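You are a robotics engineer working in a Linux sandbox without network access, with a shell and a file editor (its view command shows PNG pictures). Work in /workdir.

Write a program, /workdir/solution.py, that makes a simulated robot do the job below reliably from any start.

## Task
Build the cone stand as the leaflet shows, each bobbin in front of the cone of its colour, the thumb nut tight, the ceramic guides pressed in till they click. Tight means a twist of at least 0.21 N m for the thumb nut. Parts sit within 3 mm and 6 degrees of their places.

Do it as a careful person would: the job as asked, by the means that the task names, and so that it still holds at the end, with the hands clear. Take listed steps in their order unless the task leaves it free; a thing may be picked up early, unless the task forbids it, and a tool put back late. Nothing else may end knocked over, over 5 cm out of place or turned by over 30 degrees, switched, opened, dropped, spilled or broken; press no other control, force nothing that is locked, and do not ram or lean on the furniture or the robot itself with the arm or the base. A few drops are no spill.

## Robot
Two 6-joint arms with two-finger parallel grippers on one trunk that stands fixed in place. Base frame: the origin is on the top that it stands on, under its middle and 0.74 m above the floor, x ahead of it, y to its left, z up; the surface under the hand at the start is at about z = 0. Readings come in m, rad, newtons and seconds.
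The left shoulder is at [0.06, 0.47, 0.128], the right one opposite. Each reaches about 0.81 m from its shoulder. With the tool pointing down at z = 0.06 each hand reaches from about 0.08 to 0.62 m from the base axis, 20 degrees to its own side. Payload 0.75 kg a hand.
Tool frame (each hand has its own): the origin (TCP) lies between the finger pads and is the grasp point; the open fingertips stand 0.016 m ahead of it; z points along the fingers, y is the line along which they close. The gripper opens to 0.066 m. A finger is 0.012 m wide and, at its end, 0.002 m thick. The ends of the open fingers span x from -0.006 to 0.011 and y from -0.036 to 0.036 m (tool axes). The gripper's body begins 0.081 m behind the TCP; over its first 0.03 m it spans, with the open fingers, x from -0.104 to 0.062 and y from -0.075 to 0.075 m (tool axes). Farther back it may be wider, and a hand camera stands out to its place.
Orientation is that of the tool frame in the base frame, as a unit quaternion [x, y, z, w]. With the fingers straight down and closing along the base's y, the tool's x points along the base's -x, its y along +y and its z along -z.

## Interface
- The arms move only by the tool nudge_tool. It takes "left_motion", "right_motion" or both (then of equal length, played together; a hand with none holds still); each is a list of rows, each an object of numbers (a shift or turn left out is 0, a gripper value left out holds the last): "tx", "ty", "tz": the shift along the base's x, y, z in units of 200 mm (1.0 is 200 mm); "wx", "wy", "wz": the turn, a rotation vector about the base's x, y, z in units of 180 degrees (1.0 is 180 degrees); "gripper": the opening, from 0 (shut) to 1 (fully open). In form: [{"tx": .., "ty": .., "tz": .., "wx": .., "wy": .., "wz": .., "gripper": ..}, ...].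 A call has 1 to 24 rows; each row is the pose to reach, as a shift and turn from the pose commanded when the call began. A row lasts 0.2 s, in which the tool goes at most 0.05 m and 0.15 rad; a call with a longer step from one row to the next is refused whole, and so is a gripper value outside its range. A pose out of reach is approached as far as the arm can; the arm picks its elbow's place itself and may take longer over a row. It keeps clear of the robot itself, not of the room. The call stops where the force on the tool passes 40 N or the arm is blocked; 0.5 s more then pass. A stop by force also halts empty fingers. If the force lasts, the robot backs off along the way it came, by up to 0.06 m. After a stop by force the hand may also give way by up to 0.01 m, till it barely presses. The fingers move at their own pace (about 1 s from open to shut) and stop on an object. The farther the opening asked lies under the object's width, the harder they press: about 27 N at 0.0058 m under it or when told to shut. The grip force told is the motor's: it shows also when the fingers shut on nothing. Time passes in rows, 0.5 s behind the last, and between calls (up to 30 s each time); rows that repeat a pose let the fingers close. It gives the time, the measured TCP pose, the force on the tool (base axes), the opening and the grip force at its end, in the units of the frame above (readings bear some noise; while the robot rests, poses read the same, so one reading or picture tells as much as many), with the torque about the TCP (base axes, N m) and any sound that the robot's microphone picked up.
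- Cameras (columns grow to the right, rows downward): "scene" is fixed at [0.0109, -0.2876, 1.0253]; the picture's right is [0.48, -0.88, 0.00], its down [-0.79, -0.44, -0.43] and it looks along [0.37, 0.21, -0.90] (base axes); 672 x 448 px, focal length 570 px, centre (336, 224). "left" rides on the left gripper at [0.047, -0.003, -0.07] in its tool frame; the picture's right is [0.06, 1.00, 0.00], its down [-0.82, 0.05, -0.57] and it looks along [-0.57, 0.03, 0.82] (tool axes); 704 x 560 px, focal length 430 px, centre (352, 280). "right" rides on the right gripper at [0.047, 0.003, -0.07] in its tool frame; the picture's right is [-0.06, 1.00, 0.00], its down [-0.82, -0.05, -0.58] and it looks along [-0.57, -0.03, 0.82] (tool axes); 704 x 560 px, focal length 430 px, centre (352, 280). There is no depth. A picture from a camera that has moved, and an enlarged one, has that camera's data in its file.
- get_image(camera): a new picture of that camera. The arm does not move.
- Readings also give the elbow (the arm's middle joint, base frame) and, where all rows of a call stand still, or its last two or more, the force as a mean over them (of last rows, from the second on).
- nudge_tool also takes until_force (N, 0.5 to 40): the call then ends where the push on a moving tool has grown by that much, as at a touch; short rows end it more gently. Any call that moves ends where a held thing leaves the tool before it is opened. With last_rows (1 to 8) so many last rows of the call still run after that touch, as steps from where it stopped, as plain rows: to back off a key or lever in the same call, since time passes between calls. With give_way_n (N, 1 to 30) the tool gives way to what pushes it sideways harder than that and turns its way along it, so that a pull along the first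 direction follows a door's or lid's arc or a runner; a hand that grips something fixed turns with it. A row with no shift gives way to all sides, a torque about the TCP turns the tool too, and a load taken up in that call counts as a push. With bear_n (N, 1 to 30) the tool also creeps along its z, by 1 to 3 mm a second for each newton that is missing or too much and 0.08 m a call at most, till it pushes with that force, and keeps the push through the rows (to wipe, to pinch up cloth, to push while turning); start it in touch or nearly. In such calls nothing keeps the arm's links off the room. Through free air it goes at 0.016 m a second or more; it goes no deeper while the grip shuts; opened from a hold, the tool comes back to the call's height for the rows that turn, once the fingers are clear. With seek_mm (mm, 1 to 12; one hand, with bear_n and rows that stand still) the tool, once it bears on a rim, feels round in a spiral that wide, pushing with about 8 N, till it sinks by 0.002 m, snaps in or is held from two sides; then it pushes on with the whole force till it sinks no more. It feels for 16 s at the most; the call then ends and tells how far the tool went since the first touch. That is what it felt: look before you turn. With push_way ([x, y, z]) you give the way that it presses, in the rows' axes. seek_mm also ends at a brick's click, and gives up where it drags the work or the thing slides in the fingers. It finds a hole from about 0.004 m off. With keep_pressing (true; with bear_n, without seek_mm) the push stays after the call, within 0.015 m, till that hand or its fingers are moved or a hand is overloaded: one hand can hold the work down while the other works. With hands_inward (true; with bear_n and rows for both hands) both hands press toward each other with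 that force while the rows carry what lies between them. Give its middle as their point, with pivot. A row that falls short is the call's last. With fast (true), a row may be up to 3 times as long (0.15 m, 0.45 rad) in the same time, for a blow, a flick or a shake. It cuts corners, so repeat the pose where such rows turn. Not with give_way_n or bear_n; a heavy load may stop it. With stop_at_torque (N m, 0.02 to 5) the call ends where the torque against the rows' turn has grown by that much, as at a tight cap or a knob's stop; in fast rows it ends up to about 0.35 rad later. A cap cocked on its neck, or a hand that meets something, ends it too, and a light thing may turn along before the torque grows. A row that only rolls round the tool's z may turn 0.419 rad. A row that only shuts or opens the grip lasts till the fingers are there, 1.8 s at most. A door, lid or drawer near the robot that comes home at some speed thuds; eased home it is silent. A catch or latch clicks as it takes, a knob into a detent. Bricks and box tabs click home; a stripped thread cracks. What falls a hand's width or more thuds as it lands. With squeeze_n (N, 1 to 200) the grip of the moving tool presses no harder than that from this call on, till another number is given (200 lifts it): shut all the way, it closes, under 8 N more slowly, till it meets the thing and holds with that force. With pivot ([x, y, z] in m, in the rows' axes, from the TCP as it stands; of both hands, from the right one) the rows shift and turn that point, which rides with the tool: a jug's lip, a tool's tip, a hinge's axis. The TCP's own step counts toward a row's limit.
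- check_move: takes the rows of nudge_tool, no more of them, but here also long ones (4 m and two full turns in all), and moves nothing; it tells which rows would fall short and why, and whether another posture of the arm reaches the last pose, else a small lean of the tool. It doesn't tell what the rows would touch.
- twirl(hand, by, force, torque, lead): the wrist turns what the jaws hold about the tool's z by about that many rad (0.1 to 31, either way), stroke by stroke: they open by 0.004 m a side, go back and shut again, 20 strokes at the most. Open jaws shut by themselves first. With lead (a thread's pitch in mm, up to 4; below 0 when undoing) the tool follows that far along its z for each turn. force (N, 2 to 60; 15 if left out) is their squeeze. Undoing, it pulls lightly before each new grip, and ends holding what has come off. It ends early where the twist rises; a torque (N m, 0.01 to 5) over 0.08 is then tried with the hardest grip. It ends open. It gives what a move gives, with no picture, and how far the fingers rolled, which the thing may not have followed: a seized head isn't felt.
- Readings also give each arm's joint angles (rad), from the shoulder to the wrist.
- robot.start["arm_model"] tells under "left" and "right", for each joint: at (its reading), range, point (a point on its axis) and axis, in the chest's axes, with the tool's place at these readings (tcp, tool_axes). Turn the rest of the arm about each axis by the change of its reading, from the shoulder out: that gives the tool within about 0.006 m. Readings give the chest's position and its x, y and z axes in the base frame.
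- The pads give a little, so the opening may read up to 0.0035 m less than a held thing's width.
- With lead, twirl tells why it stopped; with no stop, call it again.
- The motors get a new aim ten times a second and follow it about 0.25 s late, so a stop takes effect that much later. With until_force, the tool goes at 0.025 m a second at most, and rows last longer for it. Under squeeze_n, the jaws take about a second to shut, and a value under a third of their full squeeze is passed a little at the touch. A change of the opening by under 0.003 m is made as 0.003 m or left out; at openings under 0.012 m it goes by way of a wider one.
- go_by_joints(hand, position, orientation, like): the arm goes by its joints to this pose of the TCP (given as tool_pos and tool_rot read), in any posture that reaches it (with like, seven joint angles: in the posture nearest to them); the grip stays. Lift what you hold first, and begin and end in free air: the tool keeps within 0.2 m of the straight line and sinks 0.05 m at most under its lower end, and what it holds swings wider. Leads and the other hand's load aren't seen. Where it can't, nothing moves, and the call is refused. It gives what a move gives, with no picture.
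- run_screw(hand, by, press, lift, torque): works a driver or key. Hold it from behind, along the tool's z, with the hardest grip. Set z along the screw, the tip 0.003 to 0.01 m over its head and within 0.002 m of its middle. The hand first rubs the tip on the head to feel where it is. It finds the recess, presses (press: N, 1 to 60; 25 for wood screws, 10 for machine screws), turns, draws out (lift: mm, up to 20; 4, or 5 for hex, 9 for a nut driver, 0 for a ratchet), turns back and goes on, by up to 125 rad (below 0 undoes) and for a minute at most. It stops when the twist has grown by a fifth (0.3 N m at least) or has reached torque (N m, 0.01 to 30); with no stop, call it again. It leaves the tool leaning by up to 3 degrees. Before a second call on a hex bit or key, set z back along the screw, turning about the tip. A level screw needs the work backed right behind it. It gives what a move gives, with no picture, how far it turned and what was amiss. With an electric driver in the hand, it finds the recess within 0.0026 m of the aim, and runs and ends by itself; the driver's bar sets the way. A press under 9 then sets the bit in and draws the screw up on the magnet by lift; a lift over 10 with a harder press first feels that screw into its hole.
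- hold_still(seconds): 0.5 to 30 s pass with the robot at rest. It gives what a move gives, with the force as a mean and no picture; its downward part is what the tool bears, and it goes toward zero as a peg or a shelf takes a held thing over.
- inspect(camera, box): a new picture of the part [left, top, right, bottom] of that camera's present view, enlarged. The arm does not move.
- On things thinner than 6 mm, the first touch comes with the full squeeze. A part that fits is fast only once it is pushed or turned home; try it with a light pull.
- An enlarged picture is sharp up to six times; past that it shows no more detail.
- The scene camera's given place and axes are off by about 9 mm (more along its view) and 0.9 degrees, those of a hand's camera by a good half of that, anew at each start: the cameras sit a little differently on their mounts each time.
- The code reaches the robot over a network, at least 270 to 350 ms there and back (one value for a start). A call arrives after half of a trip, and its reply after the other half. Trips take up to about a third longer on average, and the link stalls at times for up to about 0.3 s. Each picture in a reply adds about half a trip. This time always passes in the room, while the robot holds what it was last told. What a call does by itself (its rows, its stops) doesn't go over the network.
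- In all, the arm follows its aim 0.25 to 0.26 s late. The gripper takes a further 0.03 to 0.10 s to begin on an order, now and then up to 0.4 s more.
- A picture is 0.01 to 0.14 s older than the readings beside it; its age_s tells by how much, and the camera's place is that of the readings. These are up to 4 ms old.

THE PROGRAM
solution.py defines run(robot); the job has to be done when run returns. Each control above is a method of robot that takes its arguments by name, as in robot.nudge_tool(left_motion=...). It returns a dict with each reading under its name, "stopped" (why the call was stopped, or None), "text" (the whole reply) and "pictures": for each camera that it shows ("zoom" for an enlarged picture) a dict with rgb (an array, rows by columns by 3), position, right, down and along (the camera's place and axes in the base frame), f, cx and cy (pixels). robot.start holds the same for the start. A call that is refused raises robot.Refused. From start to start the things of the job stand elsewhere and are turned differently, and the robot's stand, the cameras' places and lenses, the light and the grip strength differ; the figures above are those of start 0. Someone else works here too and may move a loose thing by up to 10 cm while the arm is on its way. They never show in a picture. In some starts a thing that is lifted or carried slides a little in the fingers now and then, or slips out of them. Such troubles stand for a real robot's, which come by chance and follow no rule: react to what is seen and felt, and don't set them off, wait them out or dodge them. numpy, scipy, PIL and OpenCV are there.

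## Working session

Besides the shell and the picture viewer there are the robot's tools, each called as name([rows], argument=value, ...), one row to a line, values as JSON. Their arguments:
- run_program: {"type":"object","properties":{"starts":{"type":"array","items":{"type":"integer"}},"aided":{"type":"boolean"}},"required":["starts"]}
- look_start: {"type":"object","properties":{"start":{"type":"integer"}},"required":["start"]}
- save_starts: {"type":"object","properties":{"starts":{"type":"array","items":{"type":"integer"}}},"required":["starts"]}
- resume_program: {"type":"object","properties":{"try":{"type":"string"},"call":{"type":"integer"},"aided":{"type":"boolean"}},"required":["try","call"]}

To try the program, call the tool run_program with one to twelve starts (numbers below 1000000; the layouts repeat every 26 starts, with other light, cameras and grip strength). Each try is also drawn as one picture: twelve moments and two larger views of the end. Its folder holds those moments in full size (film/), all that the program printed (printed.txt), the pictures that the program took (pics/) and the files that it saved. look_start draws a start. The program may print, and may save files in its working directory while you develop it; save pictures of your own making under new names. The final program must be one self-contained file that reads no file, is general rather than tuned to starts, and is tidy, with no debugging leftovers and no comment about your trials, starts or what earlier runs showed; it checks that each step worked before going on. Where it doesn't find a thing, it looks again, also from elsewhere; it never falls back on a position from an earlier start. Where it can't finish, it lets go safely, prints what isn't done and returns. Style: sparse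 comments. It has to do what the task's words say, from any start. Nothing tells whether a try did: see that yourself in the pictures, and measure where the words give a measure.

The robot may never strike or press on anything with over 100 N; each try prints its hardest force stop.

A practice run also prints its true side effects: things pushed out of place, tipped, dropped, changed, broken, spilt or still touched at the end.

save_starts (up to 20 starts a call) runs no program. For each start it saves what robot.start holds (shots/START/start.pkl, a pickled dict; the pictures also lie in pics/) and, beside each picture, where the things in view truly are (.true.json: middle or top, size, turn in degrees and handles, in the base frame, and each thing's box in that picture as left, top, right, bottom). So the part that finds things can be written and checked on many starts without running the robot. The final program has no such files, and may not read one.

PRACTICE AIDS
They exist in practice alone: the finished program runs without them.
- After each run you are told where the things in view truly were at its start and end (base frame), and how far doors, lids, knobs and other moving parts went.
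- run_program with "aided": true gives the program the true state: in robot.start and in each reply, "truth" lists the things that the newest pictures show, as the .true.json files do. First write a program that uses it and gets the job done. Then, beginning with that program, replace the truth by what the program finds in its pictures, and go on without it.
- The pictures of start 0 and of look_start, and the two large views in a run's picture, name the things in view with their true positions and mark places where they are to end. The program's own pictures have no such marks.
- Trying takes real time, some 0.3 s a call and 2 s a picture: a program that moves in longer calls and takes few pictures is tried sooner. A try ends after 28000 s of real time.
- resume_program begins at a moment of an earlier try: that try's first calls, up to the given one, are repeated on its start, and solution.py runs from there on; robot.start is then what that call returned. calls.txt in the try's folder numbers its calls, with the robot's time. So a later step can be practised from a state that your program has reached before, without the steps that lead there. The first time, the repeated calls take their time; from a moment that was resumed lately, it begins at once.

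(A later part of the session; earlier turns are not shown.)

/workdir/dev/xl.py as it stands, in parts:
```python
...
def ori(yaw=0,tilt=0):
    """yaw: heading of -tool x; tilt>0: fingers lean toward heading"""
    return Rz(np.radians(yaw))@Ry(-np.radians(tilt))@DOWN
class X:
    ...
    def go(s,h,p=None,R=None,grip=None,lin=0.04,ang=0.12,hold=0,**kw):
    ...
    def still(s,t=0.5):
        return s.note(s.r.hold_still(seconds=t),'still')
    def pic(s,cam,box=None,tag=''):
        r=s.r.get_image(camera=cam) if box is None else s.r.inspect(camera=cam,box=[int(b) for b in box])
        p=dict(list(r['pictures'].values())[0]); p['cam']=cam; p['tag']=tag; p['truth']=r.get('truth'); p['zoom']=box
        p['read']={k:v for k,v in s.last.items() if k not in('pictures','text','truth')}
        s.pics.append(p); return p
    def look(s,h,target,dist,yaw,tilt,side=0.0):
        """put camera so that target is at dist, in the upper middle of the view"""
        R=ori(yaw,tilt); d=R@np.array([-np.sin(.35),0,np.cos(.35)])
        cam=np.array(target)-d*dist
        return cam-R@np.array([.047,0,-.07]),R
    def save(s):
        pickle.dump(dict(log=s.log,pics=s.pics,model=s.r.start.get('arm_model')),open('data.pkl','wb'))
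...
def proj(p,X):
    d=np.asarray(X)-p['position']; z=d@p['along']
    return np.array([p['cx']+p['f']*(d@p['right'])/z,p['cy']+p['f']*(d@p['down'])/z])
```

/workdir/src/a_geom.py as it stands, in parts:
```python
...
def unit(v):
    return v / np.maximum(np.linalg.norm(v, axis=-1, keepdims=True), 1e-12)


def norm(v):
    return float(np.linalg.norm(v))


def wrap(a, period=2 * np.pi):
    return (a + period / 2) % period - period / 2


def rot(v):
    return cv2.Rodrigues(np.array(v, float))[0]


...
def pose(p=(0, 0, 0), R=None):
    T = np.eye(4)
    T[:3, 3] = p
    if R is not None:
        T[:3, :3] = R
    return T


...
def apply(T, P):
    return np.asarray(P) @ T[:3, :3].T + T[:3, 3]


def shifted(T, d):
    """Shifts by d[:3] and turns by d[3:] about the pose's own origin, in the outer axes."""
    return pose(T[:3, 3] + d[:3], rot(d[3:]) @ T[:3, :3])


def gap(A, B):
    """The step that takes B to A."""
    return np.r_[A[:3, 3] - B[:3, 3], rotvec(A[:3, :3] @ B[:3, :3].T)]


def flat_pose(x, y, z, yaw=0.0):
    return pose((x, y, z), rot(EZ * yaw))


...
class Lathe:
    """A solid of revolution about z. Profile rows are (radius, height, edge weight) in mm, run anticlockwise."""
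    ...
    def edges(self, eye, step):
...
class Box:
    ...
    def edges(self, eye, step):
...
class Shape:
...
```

```bash
cd /workdir; cat > src/c_vision.py <<'E'
# ---------------------------------------------------------------- pictures

class Body:
    """A shape at a pose. `spread` (6 x k) spans how far the pose may be off; held bodies ride with the camera."""

    def __init__(self, shape, T, spread=None, held=False, traced=True):
        self.shape, self.T, self.held, self.traced = shape, T.copy(), held, traced
        self.spread = np.zeros((6, 0)) if spread is None else spread
        self.support, self.seen, self.info = 0.0, 0, None


def spread_of(shift, turn=0.0):
    """Standard deviations along and about the outer axes, in mm and degrees."""
    s = np.r_[np.ones(3) * shift * MM, np.ones(3) * turn * DEG]
    return np.diag(s)[:, s > 0]


class View:
    BINS = 8

    def __init__(self, picture, T=None):
        self.rgb = np.ascontiguousarray(picture['rgb'])
        self.h, self.w = self.rgb.shape[:2]
        self.f, self.c = picture['f'], np.array([picture['cx'], picture['cy']]) - 0.5
        self.T = camera_pose(picture) if T is None else T.copy()
        self.blocked = np.zeros((self.h, self.w), bool)
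        self.smooth = cv2.GaussianBlur(np.log(self.rgb.astype(np.float32) + 40), (0, 0), 0.8)
        self.gx = cv2.Sobel(self.smooth, cv2.CV_32F, 1, 0, scale=1 / 8)
        self.gy = cv2.Sobel(self.smooth, cv2.CV_32F, 0, 1, scale=1 / 8)
        self.floor = max(0.004, 1.6 * float(np.median(np.sqrt((self.gx[::3, ::3] ** 2 + self.gy[::3, ::3] ** 2).sum(2)))))
        self.maps = None

    def project(self, P):
        C = (np.asarray(P) - self.T[:3, 3]) @ self.T[:3, :3]
        return self.f * C[..., :2] / np.maximum(C[..., 2:], 1e-4) + self.c

    def rays(self, uv):
        d = (np.asarray(uv, float) - self.c) / self.f
        return np.concatenate([d, np.ones_like(d[..., :1])], -1) @ self.T[:3, :3].T

    def on_level(self, uv, z):
        d = self.rays(uv)
        return self.T[:3, 3] + d * (z - self.T[2, 3]) / np.minimum(d[..., 2:], -1e-3)

    def clear(self, uv, margin=3):
        x, y = np.rint(uv[..., 0]).astype(int), np.rint(uv[..., 1]).astype(int)
        inside = (x >= margin) & (x < self.w - margin) & (y >= margin) & (y < self.h - margin)
        return inside & ~self.blocked[np.clip(y, 0, self.h - 1), np.clip(x, 0, self.w - 1)]

    def distances(self):
        """Per edge direction, the distance in pixels to the nearest edge that runs that way."""
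        if self.maps is None:
            xx, xy, yy = (self.gx ** 2).sum(2), (self.gx * self.gy).sum(2), (self.gy ** 2).sum(2)
            phi = 0.5 * np.arctan2(2 * xy, xx - yy)
            size = np.sqrt(0.5 * (xx + yy + np.hypot(2 * xy, xx - yy))) * (300 / self.floor)
            size = np.minimum(size, 30000)
            edge = cv2.Canny((size * np.cos(phi)).astype(np.int16), (size * np.sin(phi)).astype(np.int16),
                             500, 1000, L2gradient=True) > 0
            ys, xs = np.nonzero(edge & ~self.blocked)
            self.maps = np.empty((self.BINS, self.h, self.w), np.float32)
            for k in range(self.BINS):
                near = np.abs(wrap(phi[ys, xs] - k * np.pi / self.BINS, np.pi)) < 0.9 * np.pi / self.BINS
                empty = np.ones((self.h, self.w), np.uint8)
                empty[ys[near], xs[near]] = 0
                self.maps[k] = np.minimum(cv2.distanceTransform(empty, cv2.DIST_L2, 3), 99)
        return self.maps

    def nearness(self, uv, normal, width):
        """How near each model point lies to an edge of its direction, 0 to 1."""
        k = np.rint(np.arctan2(normal[..., 1], normal[..., 0]) / np.pi * self.BINS).astype(int) % self.BINS
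        x, y = np.rint(uv[..., 0]).astype(int), np.rint(uv[..., 1]).astype(int)
        d = self.distances()[k, np.clip(y, 0, self.h - 1), np.clip(x, 0, self.w - 1)]
        return np.where(self.clear(uv, 1), 1 / (1 + (d / width) ** 2), 0.3)

    def edges_across(self, uv, normal, reach):
        """Along each normal: offsets of the edges found there and their strengths, 0 to 1."""
        d = np.arange(-reach - 1, reach + 1.01, 0.5, dtype=np.float32)
        at = (uv[:, None] + d[None, :, None] * normal[:, None]).astype(np.float32)
        gx, gy = (cv2.remap(g, at, None, cv2.INTER_CUBIC, borderMode=cv2.BORDER_REPLICATE) for g in (self.gx, self.gy))
        nx, ny = normal[:, None, None, 0], normal[:, None, None, 1]
        g = np.sqrt(((gx * nx + gy * ny) ** 2).sum(2))
        side = np.sqrt(((gy * nx - gx * ny) ** 2).sum(2))
        a, b, c = g[:, :-2], g[:, 1:-1], g[:, 2:]
        peak = (b >= a) & (b > c) & (side[:, 1:-1] < 0.6 * b + 0.5 * self.floor)
        offset = d[1:-1] + 0.25 * (a - c) / np.minimum(a - 2 * b + c, -1e-9) * peak
        b = np.maximum(b - 0.6 * self.floor, 0)
        return offset, peak * b / (b + 3 * self.floor)


def camera_pose(picture):
    R = np.column_stack([picture['right'], picture['down'], picture['along']])
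    u, _, vt = np.linalg.svd(R)
    return pose(picture['position'], u @ vt)


def first_hit(bodies, eye, D):
    best = np.full(len(D), np.inf)
    length2 = (D * D).sum(1)
    for b in bodies:
        c = apply(b.T, b.shape.centre) - eye
        close = np.flatnonzero(c @ c - (D @ c) ** 2 / length2 < b.shape.radius ** 2)
        if len(close):
            best[close] = np.minimum(best[close], b.shape.hit(apply(inv(b.T), eye), D[close] @ b.T[:3, :3]))
    return best


def trace(view, bodies, step=6):
    """The edge points of the bodies that the view shows: place, tangent, weight and owner."""
    eye = view.T[:3, 3]
    found = [np.zeros((0, 8))]
    for i, b in enumerate(bodies):
        if b.traced:
            e = b.shape.edges(apply(inv(b.T), eye), step / view.f)
            P = apply(b.T, e[:, :3])
            keep = view.clear(view.project(P)) & ((P - eye) @ view.T[:3, 2] > 0.02)
            found.append(np.c_[P, e[:, 3:6] @ b.T[:3, :3].T, e[:, 6], np.full(len(e), i)][keep])
    e = np.vstack(found)
    D = e[:, :3] - eye
    depth = np.linalg.norm(D, axis=1)
    across = np.cross(D, e[:, 3:6]) / depth[:, None]
    shown = np.linalg.norm(across, axis=1) > 0.25
    across = unit(across) * (depth * 0.7 / view.f)[:, None]
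    limit = 1 - (1.5 * MM + 2 * depth / view.f) / depth
    both = first_hit(bodies, eye, np.vstack([D + across, D - across])).reshape(2, -1)
    e = e[shown & (both.max(0) > limit)]
    return e[:, :3], e[:, 3:6], e[:, 6], e[:, 7].astype(int)


class Fit:
    """Moves the camera and the loose bodies, within their spreads, till the model's edges lie on the picture's."""

    def __init__(self, view, bodies, spread=None):
        self.view, self.bodies = view, bodies
        self.spread = np.zeros((6, 0)) if spread is None else spread
        self.start = view.T.copy(), [b.T.copy() for b in bodies]
        ends = np.cumsum([0, self.spread.shape[1]] + [b.spread.shape[1] for b in bodies])
        self.slots = [slice(a, b) for a, b in zip(ends[:-1], ends[1:])]
        self.z = np.zeros(ends[-1])
        self.score, self.cov = 0.0, np.eye(len(self.z))

    def put(self, z):
        self.z = z
        self.view.T = shifted(self.start[0], self.spread @ z[self.slots[0]])
        carry = self.view.T @ inv(self.start[0])
        for b, T, slot in zip(self.bodies, self.start[1], self.slots[1:]):
            b.T = shifted(T, b.spread @ z[slot])
            if b.held:
                b.T = carry @ b.T

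    def sample(self, step):
        self.P, self.tangent, self.weight, self.owner = trace(self.view, self.bodies, step)
        self.local = np.zeros_like(self.P)
        for i in np.unique(self.owner):
            self.local[self.owner == i] = apply(inv(self.bodies[i].T), self.P[self.owner == i])

    def linearise(self):
        """Picture places, normals and the motion of each point with each unknown."""
        view, P = self.view, self.P
        for i in np.unique(self.owner):
            P[self.owner == i] = apply(self.bodies[i].T, self.local[self.owner == i])
        R, eye = view.T[:3, :3], view.T[:3, 3]
        C = (P - eye) @ R
        lens = (R.T[None, :2] - C[:, :2, None] / C[:, 2, None, None] * R[:, 2]) * (view.f / C[:, 2])[:, None, None]
        t = unit(np.einsum('nij,nj->ni', lens, self.tangent))
        J = np.zeros((len(P), 2, len(self.z)))

        def motion(rows, origin):
            return np.concatenate([lens[rows], np.cross((P[rows] - origin)[:, None], lens[rows])], 2)

        for i in np.unique(self.owner):
            b, rows = self.bodies[i], self.owner == i
            if b.spread.shape[1]:
                J[rows, :, self.slots[i + 1]] = motion(rows, b.T[:3, 3]) @ b.spread
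            if not b.held:
                J[rows, :, self.slots[0]] = -motion(rows, eye) @ self.spread
        return view.project(P), np.c_[-t[:, 1], t[:, 0]], J

    def search(self, count=400, rounds=6):
        """A coarse search by chance over the whole spread. Returns a few different good guesses."""
        self.sample(9)
        if len(self.P) < 8:
            return [self.z]
        uv, normal, J = self.linearise()
        rng = np.random.default_rng(len(uv))
        pick = rng.permutation(len(uv))[:220]
        uv, normal, J, w = uv[pick], normal[pick], J[pick], self.weight[pick] / self.weight[pick].sum()
        gain, axes = np.linalg.eigh(np.einsum('nik,nil->kl', J, J) / len(uv))
        gain = np.sqrt(np.maximum(gain, 1e-9))
        Z = rng.normal(size=(3 * count, len(self.z))) * 1.2 * (gain > 1.5) @ axes.T
        Z[0] = 0
        first = np.clip(0.22 * gain.max(), 2.0, 12)
        for width in np.geomspace(first, 1.5, rounds):
            moved = uv + (Z @ J.reshape(-1, len(self.z)).T).reshape(len(Z), -1, 2)
            score = self.view.nearness(moved, normal, width) @ w - 0.002 * ((Z + self.z) ** 2).sum(1)
            best = Z[np.argsort(-score)[:count // 10]]
            jitter = np.minimum(0.8 * width / gain, 0.7) * rng.normal(size=(count, len(self.z))) @ axes.T
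            Z = np.vstack([best, best[(rng.random(count) ** 2 * len(best)).astype(int)] + jitter])
        guesses = []
        for z in best:
            if len(guesses) < 3 and all(norm((z - other) @ axes * gain) > 3 for other in guesses):
                guesses.append(z)
        return [self.z + z for z in guesses]

    def refine(self, widths=(3, 2, 1.4, 1, 0.8, 0.7)):
        for n, width in enumerate(widths):
            if n % 3 == 0:
                self.sample(6)
            if len(self.P) < 6:
                self.score = 0.0
                for b in self.bodies:
                    b.support, b.seen = 0.0, 0
                return self
            uv, normal, J = self.linearise()
            A = np.einsum('ni,nik->nk', normal, J)
            offset, strength = self.view.edges_across(uv, normal, np.ceil(2.5 * width + 1))
            dz, rows = np.zeros_like(self.z), np.arange(len(uv))
            for _ in range(3):
                like = strength ** 2 / (1 + ((offset - (A @ dz)[:, None]) / (1.3 * width)) ** 2) ** 2
                k = like.argmax(1)
                w = self.weight * like[rows, k] / 1.0 ** 2
                H = (A.T * w) @ A + np.eye(len(dz))
                dz = np.linalg.solve(H, A.T @ (w * offset[rows, k]) - self.z)
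            self.put(self.z + dz)
        self.miss = offset[rows, k] - A @ dz
        self.uv, self.normal = uv + J @ dz, normal
        self.match = (strength > 0.2).astype(float) * np.exp(-0.5 * ((offset - (A @ dz)[:, None]) / 1.0) ** 2)
        self.match = self.match.max(1)
        self.cov = np.linalg.inv(H)
        for i, b in enumerate(self.bodies):
            rows = self.owner == i
            b.seen = float(self.weight[rows].sum())
            b.support = float(self.match[rows] @ self.weight[rows] / (b.seen + 2))
        self.score = float(self.match @ self.weight / (self.weight.sum() + 2))
        return self

    def solve(self, count=400):
        results = []
        for z in self.search(count):
            self.put(z)
            self.refine((3, 2, 1.2))
            results.append((self.score - 0.002 * self.z @ self.z, self.z))
        self.put(max(results, key=lambda r: r[0])[1])
        return self.refine((1.5, 1, 0.7))

    def camera_cov(self):
        s = self.slots[0]
        return self.spread @ self.cov[s, s] @ self.spread.T
E
cat > dev/geo0.py <<'E'
# first guess of the shapes, all by parameters
G=dict(pz=12,mat=2,pr=3,mi=2,bx=70,by=10,bz=30,br0=16,br1=14,bh=5.5,sh=14.5,si=7.4,px=25,py=-42,pr_=2.5,ptop=28,
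       tl=240,tw=240,rl=200,rw=240)
def shapes(g):
    g=type('G',(),g)
    boss=lambda x:Lathe([(g.bh,g.pz,0),(g.br0,g.pz,.5),(g.br1,g.bz-.5,.7),(g.br1-.5,g.bz,0),(g.bh+.6,g.bz,0),(g.bh,g.bz-.6,1)],(x,g.by,0))
    pin=lambda x:Lathe([(0,g.pz,0),(g.pr_,g.pz,.3),(g.pr_,g.ptop-1,0),(g.pr_-.9,g.ptop,.5),(0,g.ptop,0)],(x,g.py,0))
    s,i,y=g.sh,g.si,g.by
    base=Shape(Box((-120,-65,g.mat),(120,65,g.pz),g.pr,(1,0,.3)),Box((-120+g.mi,-65+g.mi,0),(120-g.mi,65-g.mi,g.mat),0,(0,0,.5)),
      boss(-g.bx),boss(g.bx),pin(-g.px),pin(g.px),
      Box((-s,y-s,g.pz),(-i,y+s,42),.8),Box((i,y-s,g.pz),(s,y+s,42),.8),Box((-i,y-s,g.pz),(i,y-i,42),.8),Box((-i,y+i,g.pz),(i,y+s,42),.8))
    return dict(base=base)
E
cat > dev/vis.py <<'E'
import sys,pickle,time
for f in ('a_geom','c_vision'): exec(open(f'/workdir/src/{f}.py').read())
def overlay(view,bodies,scale=1,fit=None,crop=None,gamma=0.8):
    im=(255*(view.rgb[:,:,::-1]/255.)**gamma).astype(np.uint8)
    if fit is not None and hasattr(fit,'uv'): uv,m=fit.uv,fit.match
    else:
        P,t,w,o=trace(view,bodies,4); uv=view.project(P); m=np.ones(len(uv))
    if crop is not None:
        x0,y0,x1,y1=[int(c) for c in crop]; x0=max(x0,0); y0=max(y0,0); im=im[y0:y1,x0:x1]; uv=uv-[x0,y0]
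    im=cv2.resize(im,None,fx=scale,fy=scale,interpolation=cv2.INTER_CUBIC)
    for p,mm in zip(uv,m):
        q=(p+.5)*scale-.5
        cv2.circle(im,(int(q[0]*16),int(q[1]*16)),12,(0,255,0) if mm>.5 else (255,0,255),-1,cv2.LINE_AA,4)
    return np.ascontiguousarray(im[::-1,::-1])
def montage(ims,nc=2,name='/workdir/v/a.png'):
    H=max(i.shape[0] for i in ims); W=max(i.shape[1] for i in ims)
    ims=[cv2.copyMakeBorder(i,0,H-i.shape[0],0,W-i.shape[1],0) for i in ims]
    while len(ims)%nc: ims.append(ims[0]*0)
    cv2.imwrite(name,np.vstack([np.hstack(ims[i:i+nc]) for i in range(0,len(ims),nc)]))
def darkmask(v):
    m=(cv2.GaussianBlur(v.rgb.max(2),(0,0),2)<45).astype(np.uint8)
    n,l,st,_=cv2.connectedComponentsWithStats(m)
    m=np.isin(l,[i for i in range(1,n) if st[i,4]>6000]).astype(np.uint8)
    return cv2.dilate(m,np.ones((11,11)))>0
E
cat > dev/t1.py <<'E'
exec(open('/workdir/dev/vis.py').read()); exec(open('/workdir/dev/geo0.py').read())
d=pickle.load(open('runs/005_start0/data.pkl','rb'))
S=shapes(G); ims=[]
for i in (0,3,6):
    v=View(d['pics'][i]); v.blocked=darkmask(v); T0=v.T.copy()
    b=Body(S['base'],flat_pose(.331,-.147,0,31*DEG))
    t=time.time(); F=Fit(v,[b],spread_of(10,3)).solve(); g=gap(v.T,T0)
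    print(time.time()-t,F.score,v.floor,np.round(g[:3]/MM,1),np.round(g[3:]/DEG,1))
    ims.append(overlay(v,[b],1,F))
montage(ims)
E
python3 dev/t1.py
```

```text
0.420027494430542 0.7195180996606317 0.01138516440987587 [7.5 0.4 2.4] [-1.1  0.2  3. ]
0.31248950958251953 0.650332803516846 0.011501538008451462 [ 3.   1.5 11.4] [-4.5 -0.8  4.9]
0.22392940521240234 0.6490766396322766 0.013253538310527802 [1.7 0.8 0.9] [-1.6 -0.4  4.8]
```

View /workdir/v/a.png

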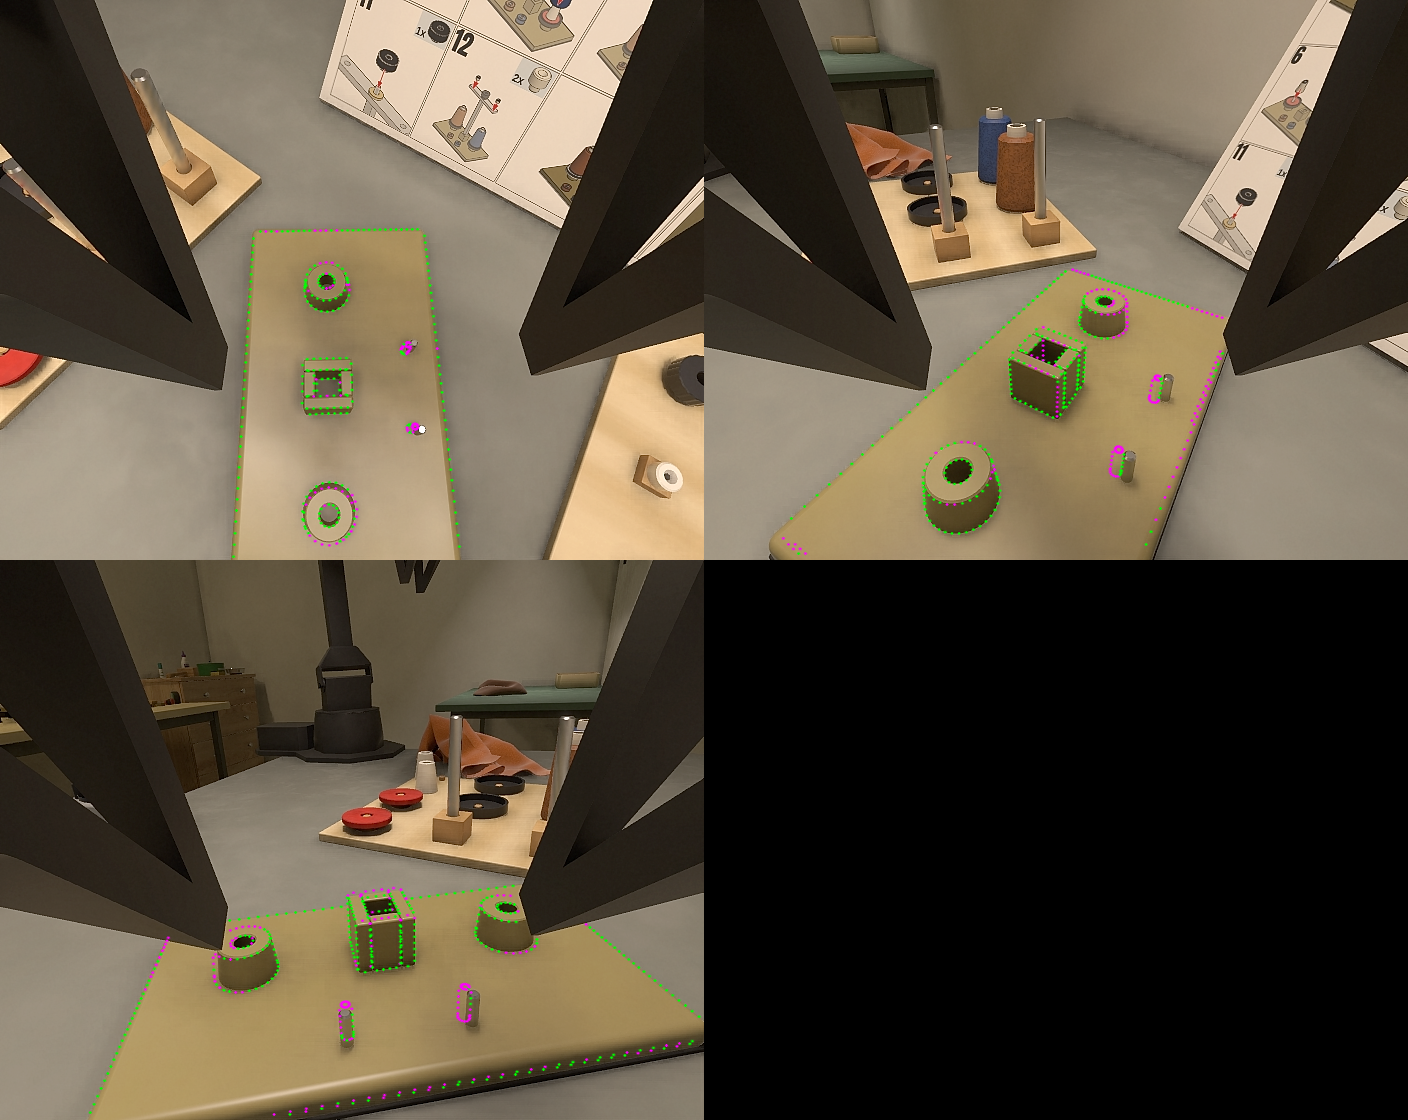

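```bash
cd /workdir; cat > dev/geo0.py <<'E'
G=dict(pz=12,mat=2,pr=3,mi=2,bx=70,by=10,bz=28,br0=16,br1=14,bh=5.5,sh=14.5,si=7.4,px=25,py=-45,pr_=2.5,ptop=27,
  lx0=-117,lx1=120,ly0=-125,ly1=125,sb=13,sbz=29,
  cr0=25,cr1=17,cz1=70,cz2=74,ct=9.5,ch=6, dri=26,dz=3,dh=6.2, fh=6.5, hr=9.5,hh=6,
  rx0=-115,rx1=115,ry0=-110,ry1=110,mb=14.5,mbz=32,gb=9,gbz=17,gy1=25,gy2=75,ax=70,ah=5,aq=5.3,ax1=12,
  nh=4.5,nz=6,wh=4.5,bbh=3,bbi=6,bbo=12,gr=8,gz=18,gs=4.8,gh=7.5,gi=4,railx=25,raily=30,railw=4,m1=200,m2=208,mq=5,ms=4)
def shapes(g):
    g=type('G',(),g)
    boss=lambda x:Lathe([(g.bh,g.pz,0),(g.br0,g.pz,.5),(g.br1,g.bz-.5,.7),(g.br1-.5,g.bz,0),(g.bh+.6,g.bz,0),(g.bh,g.bz-.6,1)],(x,g.by,0))
    pin=lambda x:Lathe([(0,g.pz,0),(g.pr_,g.pz,.3),(g.pr_,g.ptop-1,0),(g.pr_-.9,g.ptop,.5),(0,g.ptop,0)],(x,g.py,0))
    s,i,y=g.sh,g.si,g.by
    S={}
    S['base']=Shape(Box((-120,-65,g.mat),(120,65,g.pz),g.pr,(1,0,.3)),Box((-120+g.mi,-65+g.mi,0),(120-g.mi,65-g.mi,g.mat),0,(0,0,.5)),
      boss(-g.bx),boss(g.bx),pin(-g.px),pin(g.px),
      Box((-s,y-s,g.pz),(-i,y+s,42),.8),Box((i,y-s,g.pz),(s,y+s,42),.8),Box((-i,y-s,g.pz),(i,y-i,42),.8),Box((-i,y+i,g.pz),(i,y+s,42),.8))
    blk=lambda x,y,h,z:Box((x-h,y-h,9),(x+h,y+h,z),.7,(1,.7,.7))
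    S['ltray']=Shape(Box((g.lx0,g.ly0,0),(g.lx1,g.ly1,9),1,(1,.5,.5)),blk(-5,-90,g.sb,g.sbz),blk(75,-90,g.sb,g.sbz))
    S['rtray']=Shape(Box((g.rx0,g.ry0,0),(g.rx1,g.ry1,9),1,(1,.5,.5)),blk(75,-70,g.mb,g.mbz),blk(0,g.gy1,g.gb,g.gbz),blk(0,g.gy2,g.gb,g.gbz),
        *[Box((-75-g.railx,y-g.railw,9),(-75+g.railx,y+g.railw,17),.7) for y in(-g.raily,g.raily)])
    S['spindle']=Shape(Lathe([(0,0,0),(4,0,0),(5,1,0),(5,104,0),(4,105,1),(0,105,0)]))
    S['cone']=Shape(Lathe([(14,0,0),(g.cr0-2,0,0),(g.cr0,2,.5),(g.cr1,g.cz1,.3),(g.ct,g.cz2,1),(g.ct,82,1),(g.ch,82,1)]))
    S['dish']=Shape(Lathe([(g.dh,0,0),(29,0,1),(29,11,1),(g.dri,11,.7),(g.dri,g.dz,.3),(g.dh,g.dz,.5)]))
    S['felt']=Shape(Lathe([(g.fh,0,0),(24,0,1),(24,6,1),(g.fh,6,1)]))
    S['holder']=Shape(Lathe([(g.hh,0,0),(14,0,1),(g.hr,36,1),(g.hh,36,1)]))
    S['nut']=Shape(Lathe([(g.nh,0,0),(10,0,0),(10,g.nz,0),(16,g.nz,1),(16,18,1),(g.nh,18,1)]))
    S['washer']=Shape(Lathe([(g.wh,0,0),(12,0,1),(12,4,1),(g.wh,4,1)]))
    S['bobbin']=Shape(Lathe([(g.bbh,0,0),(13,0,1),(13,1,0),(12,1,0),(12,10,0),(13,10,0),(13,11,1),(g.bbi,11,.7),(g.bbh,11,.7)]))
    S['guide']=Shape(Lathe([(2,0,0),(g.gs,0,1),(g.gs,g.gh,0),(g.gr,g.gh,1),(g.gr,g.gz-.5,1),(g.gi,g.gz,.7),(2,g.gz-2,.7)]))
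    q=g.aq
    S['arm']=Shape(Box((-82,-12,0),(82,12,9),.4,(1,1,1)),marks=[Lathe([(g.ah,9,1),(g.ah,9,0)],(x,0,0)) for x in(-g.ax,g.ax)]+[Box((-q,-q,9),(q,q,9),0,(1,1,1))])
    S['mast']=Shape(Box((-7,-7,0),(7,7,g.m1),.5,(1,1,1)),Box((-g.mq,-g.mq,g.m1),(g.mq,g.mq,g.m2),.3),Lathe([(0,g.m2,0),(g.ms,g.m2,0),(g.ms,224,0),(g.ms-.8,225,1),(0,225,0)]))
    return S
E
cat > dev/dims.py <<'E'
exec(open('/workdir/dev/vis.py').read()); exec(open('/workdir/dev/geo0.py').read())
from scipy.spatial import cKDTree
def bundle(views,things,G,free,widths=(3,2.5,2,1.5,1,1,.8,.8),sig=3.):
    """views: list of View; things: list of [kind,T,spread]"""
    G0=dict(G); nv=len(views)
    for width in widths:
        S=shapes(G); Sd=[shapes({**G,k:G[k]+1e-3}) for k in free]
        nb=np.cumsum([0]+[t[2].shape[1] for t in things])
        N=6*nv+nb[-1]+len(free); H=np.eye(N); b=np.zeros(N); H[-len(free):,-len(free):]=np.eye(len(free))/sig**2
        b[-len(free):]=[(G0[k]-G[k])/sig**2 for k in free]
        sc=[]
        for vi,v in enumerate(views):
            B=[Body(S[k],T,sp) for k,T,sp in things]
            F=Fit(v,B,spread_of(10,3)); F.sample(5)
            if len(F.P)<10: continue
            uv,n,J=F.linearise(); A=np.einsum('ni,nik->nk',n,J)
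            Ap=np.zeros((len(uv),len(free)))
            for i in np.unique(F.owner):
                rows=np.flatnonzero(F.owner==i); eye=apply(inv(B[i].T),v.T[:3,3]); e=B[i].shape.edges(eye,5/v.f)
                idx=cKDTree(e[:,:3]).query(F.local[rows])[1]
                for j,s in enumerate(Sd):
                    e2=s[things[i][0]].edges(eye,5/v.f)
                    if e2.shape==e.shape and np.abs(e2-e).max()>0:
                        Ap[rows,j]=((v.project(apply(B[i].T,e2[idx,:3]))-v.project(apply(B[i].T,e[idx,:3])))*n[rows]).sum(1)/1e-3
            wd=width*(v.f/430)**.7
            off,st=v.edges_across(uv,n,np.ceil(2.5*wd+1)); like=st**2/(1+(off/(1.3*wd))**2)**2; k=like.argmax(1); r=np.arange(len(k))
            w=F.weight*like[r,k]; AA=np.zeros((len(uv),N)); AA[:,6*vi:6*vi+6]=A[:,:6]; AA[:,6*nv:6*nv+nb[-1]]=A[:,6:]; AA[:,-len(free):]=Ap
            H+=(AA.T*w)@AA; b+=AA.T@(w*off[r,k]); sc.append(np.mean(np.abs(off[r,k])<1))
        x=np.linalg.solve(H,b)*1.0
        for vi,v in enumerate(views): v.T=shifted(v.T,spread_of(10,3)@x[6*vi:6*vi+6])
        for i,t in enumerate(things): t[1]=shifted(t[1],t[2]@x[6*nv+nb[i]:6*nv+nb[i+1]])
        for k,dx in zip(free,x[-len(free):]): G[k]+=dx
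    sd=np.sqrt(np.diag(np.linalg.inv(H)))[-len(free):]
    print(np.round(sc,2)); print({k:f'{G[k]:.2f}~{s:.2f}' for k,s in zip(free,sd)})
def load(d,idx,things,G):
    views=[]; S=shapes(G)
    for i in idx:
        p=d['pics'][i]; v=View(p)
        if p['zoom'] is None:
            v.blocked=darkmask(v); T0=v.T.copy(); F=Fit(v,[Body(S[k],T) for k,T,sp in things],spread_of(10,3)).solve(); corr=v.T@inv(T0); full=v
        else:
            v.T=corr@v.T; s=full.f/v.f; M=np.array([[s,0,full.c[0]-v.c[0]*s],[0,s,full.c[1]-v.c[1]*s]])
            v.blocked=cv2.warpAffine(full.blocked.astype(np.uint8),M,(v.w,v.h),flags=cv2.WARP_INVERSE_MAP)>0
        views.append(v)
    return views
def show(views,things,G,nc=2):
    S=shapes(G); ims=[]
    for v in views:
        B=[Body(S[k],T) for k,T,sp in things]; F=Fit(v,B,spread_of(.01,.01)).refine((1,)); ims.append(overlay(v,B,1,F))
    montage(ims,nc)
E
cat > dev/t1.py <<'E'
exec(open('/workdir/dev/dims.py').read())
d=pickle.load(open('runs/005_start0/data.pkl','rb'))
th=[['base',flat_pose(.331,-.147,0,31*DEG),np.zeros((6,0))]]
V=load(d,range(9),th,G)
bundle(V,th,G,'pz mat pr mi bx by bz br0 br1 bh sh si px py pr_ ptop'.split(),widths=(4,4,3,3,2.5,2,2,1.5,1,1,.8,.8))
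show([V[i] for i in (4,5,7,8)],th,G)
E
python3 dev/t1.py
```

```text
[0.86 0.9  0.87 0.91 0.77 0.85 0.88 0.81 0.88]
{'pz': '14.25~0.07', 'mat': '8.00~0.24', 'pr': '5.08~0.30', 'mi': '8.52~0.16', 'bx': '68.14~0.09', 'by': '10.05~0.09', 'bz': '32.01~0.06', 'br0': '14.98~0.03', 'br1': '13.05~0.03', 'bh': '5.24~0.02', 'sh': '14.30~0.03', 'si': '7.37~0.02', 'px': '25.99~0.05', 'py': '-45.35~0.08', 'pr_': '2.63~0.02', 'ptop': '30.48~0.12'}
```

View /workdir/v/a.png

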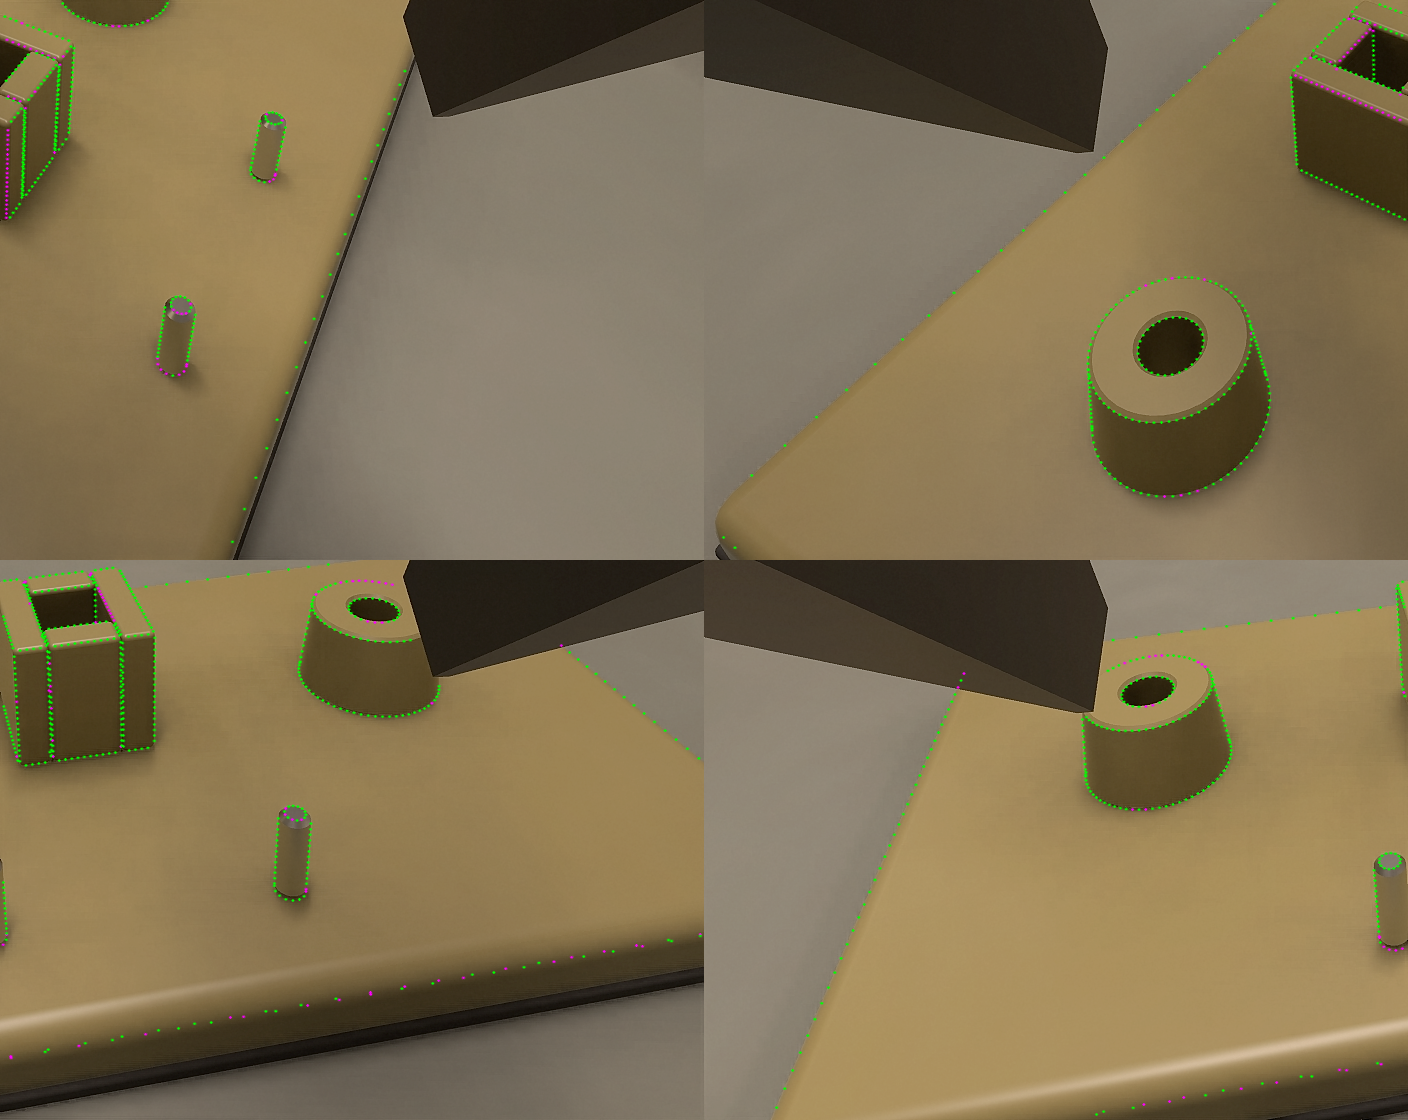

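```bash
cd /workdir; sed -i 's/^G=dict(pz=12,mat=2,pr=3,mi=2,bx=70,by=10,bz=28,br0=16,br1=14,bh=5.5,sh=14.5,si=7.4,px=25,py=-45,pr_=2.5,ptop=27,/G=dict(pz=14,mat=2,pr=4,mi=2,bx=68,by=10,bz=32,br0=15,br1=13,bh=5.25,sh=14.3,si=7.3,px=26,py=-45,pr_=2.6,ptop=30,/' dev/geo0.py
cat > dev/t1.py <<'E'
exec(open('/workdir/dev/dims.py').read())
d=pickle.load(open('runs/005_start0/data.pkl','rb'))
th=[['base',flat_pose(.331,-.147,0,31*DEG),np.zeros((6,0))]]
V=load(d,range(9),th,G)
bundle(V,th,G,'pz mat pr mi bx by bz br0 br1 bh sh si px py pr_ ptop'.split(),widths=(2,2,1.5,1,1,.8,.8,.6,.6),sig=1)
Z=np.zeros((6,0)); XY=spread_of(np.array([2,2,0]))
L=flat_pose(0,0,0,-9*DEG); L[:3,3]=np.array([.331,.044,0])-apply(L,[-.005,-.09,0])
th=[['ltray',L,Z]]+[[k,L@flat_pose(x*MM,y*MM,z*MM),XY] for k,x,y,z in [('spindle',-5,-90,9),('spindle',75,-90,9),('cone',80,-5,9),('cone',80,85,9),('dish',-5,-5,9),('dish',-5,85,9),('felt',-87,-96,17),('felt',-87,-18,17),('holder',-83,48,9)]]+[['holder',flat_pose(.26,.252,.009),XY]]
V=load(d,range(18,27),th,G)
bundle(V,th,G,'lx0 lx1 ly0 ly1 sb sbz cr0 cr1 cz1 cz2 ct ch dri dz dh fh hr hh'.split(),widths=(5,4,4,3,3,2.5,2,2,1.5,1,1,.8,.8))
print([(t[0],np.round((inv(L)@t[1])[:3,3]/MM,1)) for t in th])
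show([V[i] for i in (0,3)],th,G); im=cv2.imread('v/a.png')
R=flat_pose(0,0,0,-2*DEG); R[:3,3]=np.array([.448,-.493,0])-apply(R,[.075,-.07,0])
XYA=spread_of(np.array([2,2,0]),np.array([0,0,2]))
th=[['rtray',R,Z],['mast',R@flat_pose(.075,-.07,.009),XYA],['washer',flat_pose(.446,-.418,.017),XY],['nut',flat_pose(.449,-.348,.009),XY],['bobbin',flat_pose(.375,-.45,.009),XY],['bobbin',flat_pose(.391,-.52,.009),XY],['arm',flat_pose(.301,-.418,.017,-92*DEG),XYA],['guide',R@flat_pose(0,.075,.0095),XY],['guide',R@flat_pose(0.02,.022,.009),XY]]
V=load(d,range(9,18),th,G)
bundle(V,th,G,'rx0 rx1 ry0 ry1 mb mbz gb gbz gy1 gy2 ax ah aq nh nz wh bbh bbi gr gz gi railx raily railw m1 m2'.split(),widths=(6,5,4,4,3,3,2.5,2,2,1.5,1,1,.8,.8))
print([(t[0],np.round((inv(R)@t[1])[:3,3]/MM,1)) for t in th])
show([V[i] for i in (0,3)],th,G); cv2.imwrite('v/a.png',np.vstack([im,cv2.imread('v/a.png')]))
E
python3 dev/t1.py
```

```text
[0.89 0.91 0.79 0.93 0.78 0.81 0.91 0.85 0.94]
{'pz': '14.26~0.07', 'mat': '0.75~0.21', 'pr': '4.85~0.29', 'mi': '1.39~0.10', 'bx': '68.15~0.08', 'by': '10.24~0.09', 'bz': '32.07~0.06', 'br0': '14.95~0.03', 'br1': '13.04~0.03', 'bh': '5.24~0.02', 'sh': '14.26~0.02', 'si': '7.36~0.02', 'px': '26.03~0.05', 'py': '-44.92~0.07', 'pr_': '2.62~0.02', 'ptop': '30.33~0.11'}
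[0.88 0.91 0.88 0.79 0.82 0.78 0.81 0.8  0.84]
{'lx0': '-121.56~0.12', 'lx1': '114.98~0.34', 'ly0': '-125.13~0.11', 'ly1': '126.24~0.15', 'sb': '13.63~0.04', 'sbz': '30.94~0.19', 'cr0': '24.95~0.13', 'cr1': '18.49~0.14', 'cz1': '69.96~0.35', 'cz2': '72.82~0.36', 'ct': '9.38~0.13', 'ch': '5.89~0.15', 'dri': '26.24~0.05', 'dz': '4.43~0.28', 'dh': '3.77~0.12', 'fh': '5.73~0.02', 'hr': '9.54~0.02', 'hh': '5.50~0.02'}
[('ltray', array([0., 0., 0.])), ('spindle', array([ -5.1, -89.9,   9. ])), ('spindle', array([ 76.2, -90.3,   9. ])), ('cone', array([80.9, -4.5,  9. ])), ('cone', array([80.9, 86.3,  9. ])), ('dish', array([-5.3, -4.3,  9. ])), ('dish', array([-5.2, 86.3,  9. ])), ('felt', array([-87.6, -95.9,  17. ])), ('felt', array([-87.8, -17.4,  17. ])), ('holder', array([-83.6,  49. ,   9. ])), ('holder', array([-107.8,  106.3,    9. ]))]
[0.85 0.89 0.68 0.83 0.78 0.61 0.83 0.73 0.84]
{'rx0': '-115.17~0.54', 'rx1': '115.45~0.19', 'ry0': '-119.80~0.10', 'ry1': '120.52~0.09', 'mb': '16.66~0.06', 'mbz': '39.10~0.21', 'gb': '9.13~0.02', 'gbz': '17.90~0.07', 'gy1': '25.12~0.05', 'gy2': '79.88~0.09', 'ax': '68.30~0.04', 'ah': '5.36~0.02', 'aq': '5.73~0.02', 'nh': '4.31~0.06', 'nz': '7.44~0.11', 'wh': '3.44~0.11', 'bbh': '3.04~0.06', 'bbi': '5.95~0.05', 'gr': '7.85~0.03', 'gz': '16.17~0.11', 'gi': '4.05~0.07', 'railx': '24.48~0.08', 'raily': '30.31~0.03', 'railw': '0.13~0.02', 'm1': '201.09~0.52', 'm2': '208.82~0.57'}
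[('rtray', array([0., 0., 0.])), ('mast', array([ 75. , -70.4,   9. ])), ('washer', array([70.4,  5.1, 17. ])), ('nut', array([69.9, 75.6,  9. ])), ('bobbin', array([  0.1, -30.3,   9. ])), ('bobbin', array([ 18.8, -99.3,   9. ])), ('arm', array([-75.6,  -0. ,  17. ])), ('guide', array([-1. , 76.8,  9.5])), ('guide', array([17.9, 24.4,  9. ]))]
```

View /workdir/v/a.png

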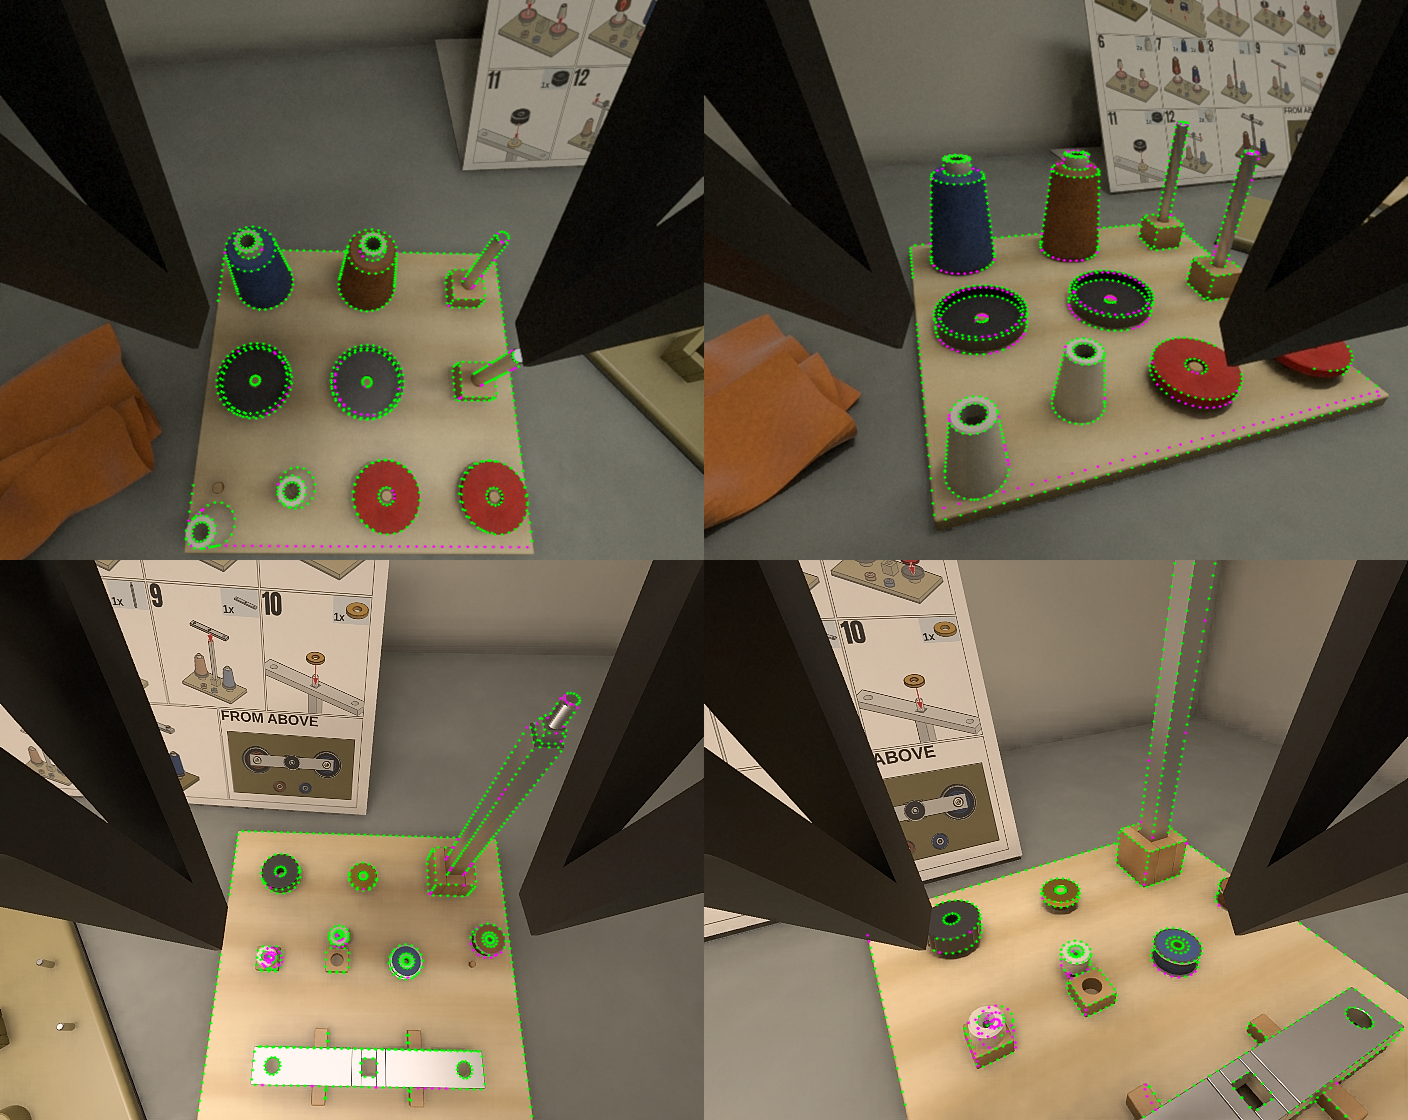

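```bash
cd /workdir
cat >> dev/xl.py <<'E'
sys_path=__import__('sys').path.insert(0,'/workdir/src')
from a_geom import *
class Kin:
    def __init__(s,m):
        idx=[0,1,3,4,5,6]
        s.at=np.array(m['at'])[idx]; s.P=np.array(m['point'])[idx]+[0,0,0.128]; s.A=unit(np.array(m['axis'])[idx])
        s.T0=pose(np.array(m['tcp'])+[0,0,.128],Rot.from_matrix(np.array(m['tool_axes']).T).as_matrix())
    def fk(s,q,full=False):
        T=np.eye(4); o=[]
        for p,a,dq in zip(s.P,s.A,q-s.at):
            o.append((apply(T,p),T[:3,:3]@a)); R=rot(a*dq); T=T@pose(p-R@p,R)
        T=T@s.T0
        if not full: return T
        return T,np.array([np.r_[np.cross(a,T[:3,3]-p),a] for p,a in o]).T,o
    def ik(s,T,q):
        for _ in range(20):
            T1,J,o=s.fk(q,True); e=gap(T,T1); q=q+np.linalg.solve(J.T@J+1e-7*np.eye(6),J.T@e)
            if norm(e)<1e-7: break
        return q
def qread(r,h): return np.array(r[h+'_joint angles'])[[0,1,3,4,5,6]]
def Tread(r,h): return pose(r[h+'_tool_pos'],Rot.from_quat(r[h+'_tool_rot']).as_matrix())
E
cat > solution.py <<'E'
import sys; sys.path.insert(0,'/workdir/dev')
from xl import *
def run(robot):
    x=X(robot); rng=np.random.default_rng(1)
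    x.go('left',[0.25,0.25,0.25],ori(0))
    h='right'; K=Kin(robot.start['arm_model'][h])
    for g in (1,.5,0):
        x.go(h,[0.22,-0.2,0.2],ori(0),grip=g,hold=6); x.pic(h,tag=f'fing{g}')
    x.go(h,[0.3,-0.15,0.17],ori(20),grip=1); x.still(1)
    q0=K.ik(pose(*x.cmd[h]),qread(x.last,h))
    # joint staircases, all joints at once
    s=0
    for step in [.004]*10+[-.004]*20+[.004]*14:
        s+=step; T=K.fk(q0+s*np.array([1,1,-1,2,2,2])); x.go(h,T[:3,3],T[:3,:3]); x.log[-1]=('stair',)+x.log[-1][1:]
        if len(x.log)%4==0: x.pic(h,tag='stair')
    for i in range(8): x.still(1)
    for h,cs in (('right',[(0.331,-0.147),(0.38,-0.40)]),('left',[(0.35,0.14)])):
        for c in cs:
            for i in range(10):
                yaw=rng.uniform(-50,90) if h=='right' else rng.uniform(-90,50)
                if c[1]<-.3: yaw=rng.uniform(-60,60)
                p,R=x.look(h,(c[0]-.02,c[1],0.02),rng.uniform(.27,.36) if c[1]>-.3 else rng.uniform(.36,.42),yaw,rng.uniform(-15,15))
                x.go(h,[*x.cmd[h][0][:2],max(p[2],x.cmd[h][0][2])]); x.go(h,[*p[:2],x.cmd[h][0][2]],R); x.go(h,p,R,hold=3); x.pic(h,tag='cal')
        if h=='right': x.go(h,[0.25,-0.3,0.3],ori(0))
    x.go('left',[0.2,0.1,0.12],ori(-90,55)); x.go('right',[0.2,-0.17,0.13],ori(0),hold=3); x.pic('left',tag='side')
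    x.go('right',None,ori(90),hold=3); x.pic('left',tag='side')
    x.save()
E
```

```text
(no output)
```

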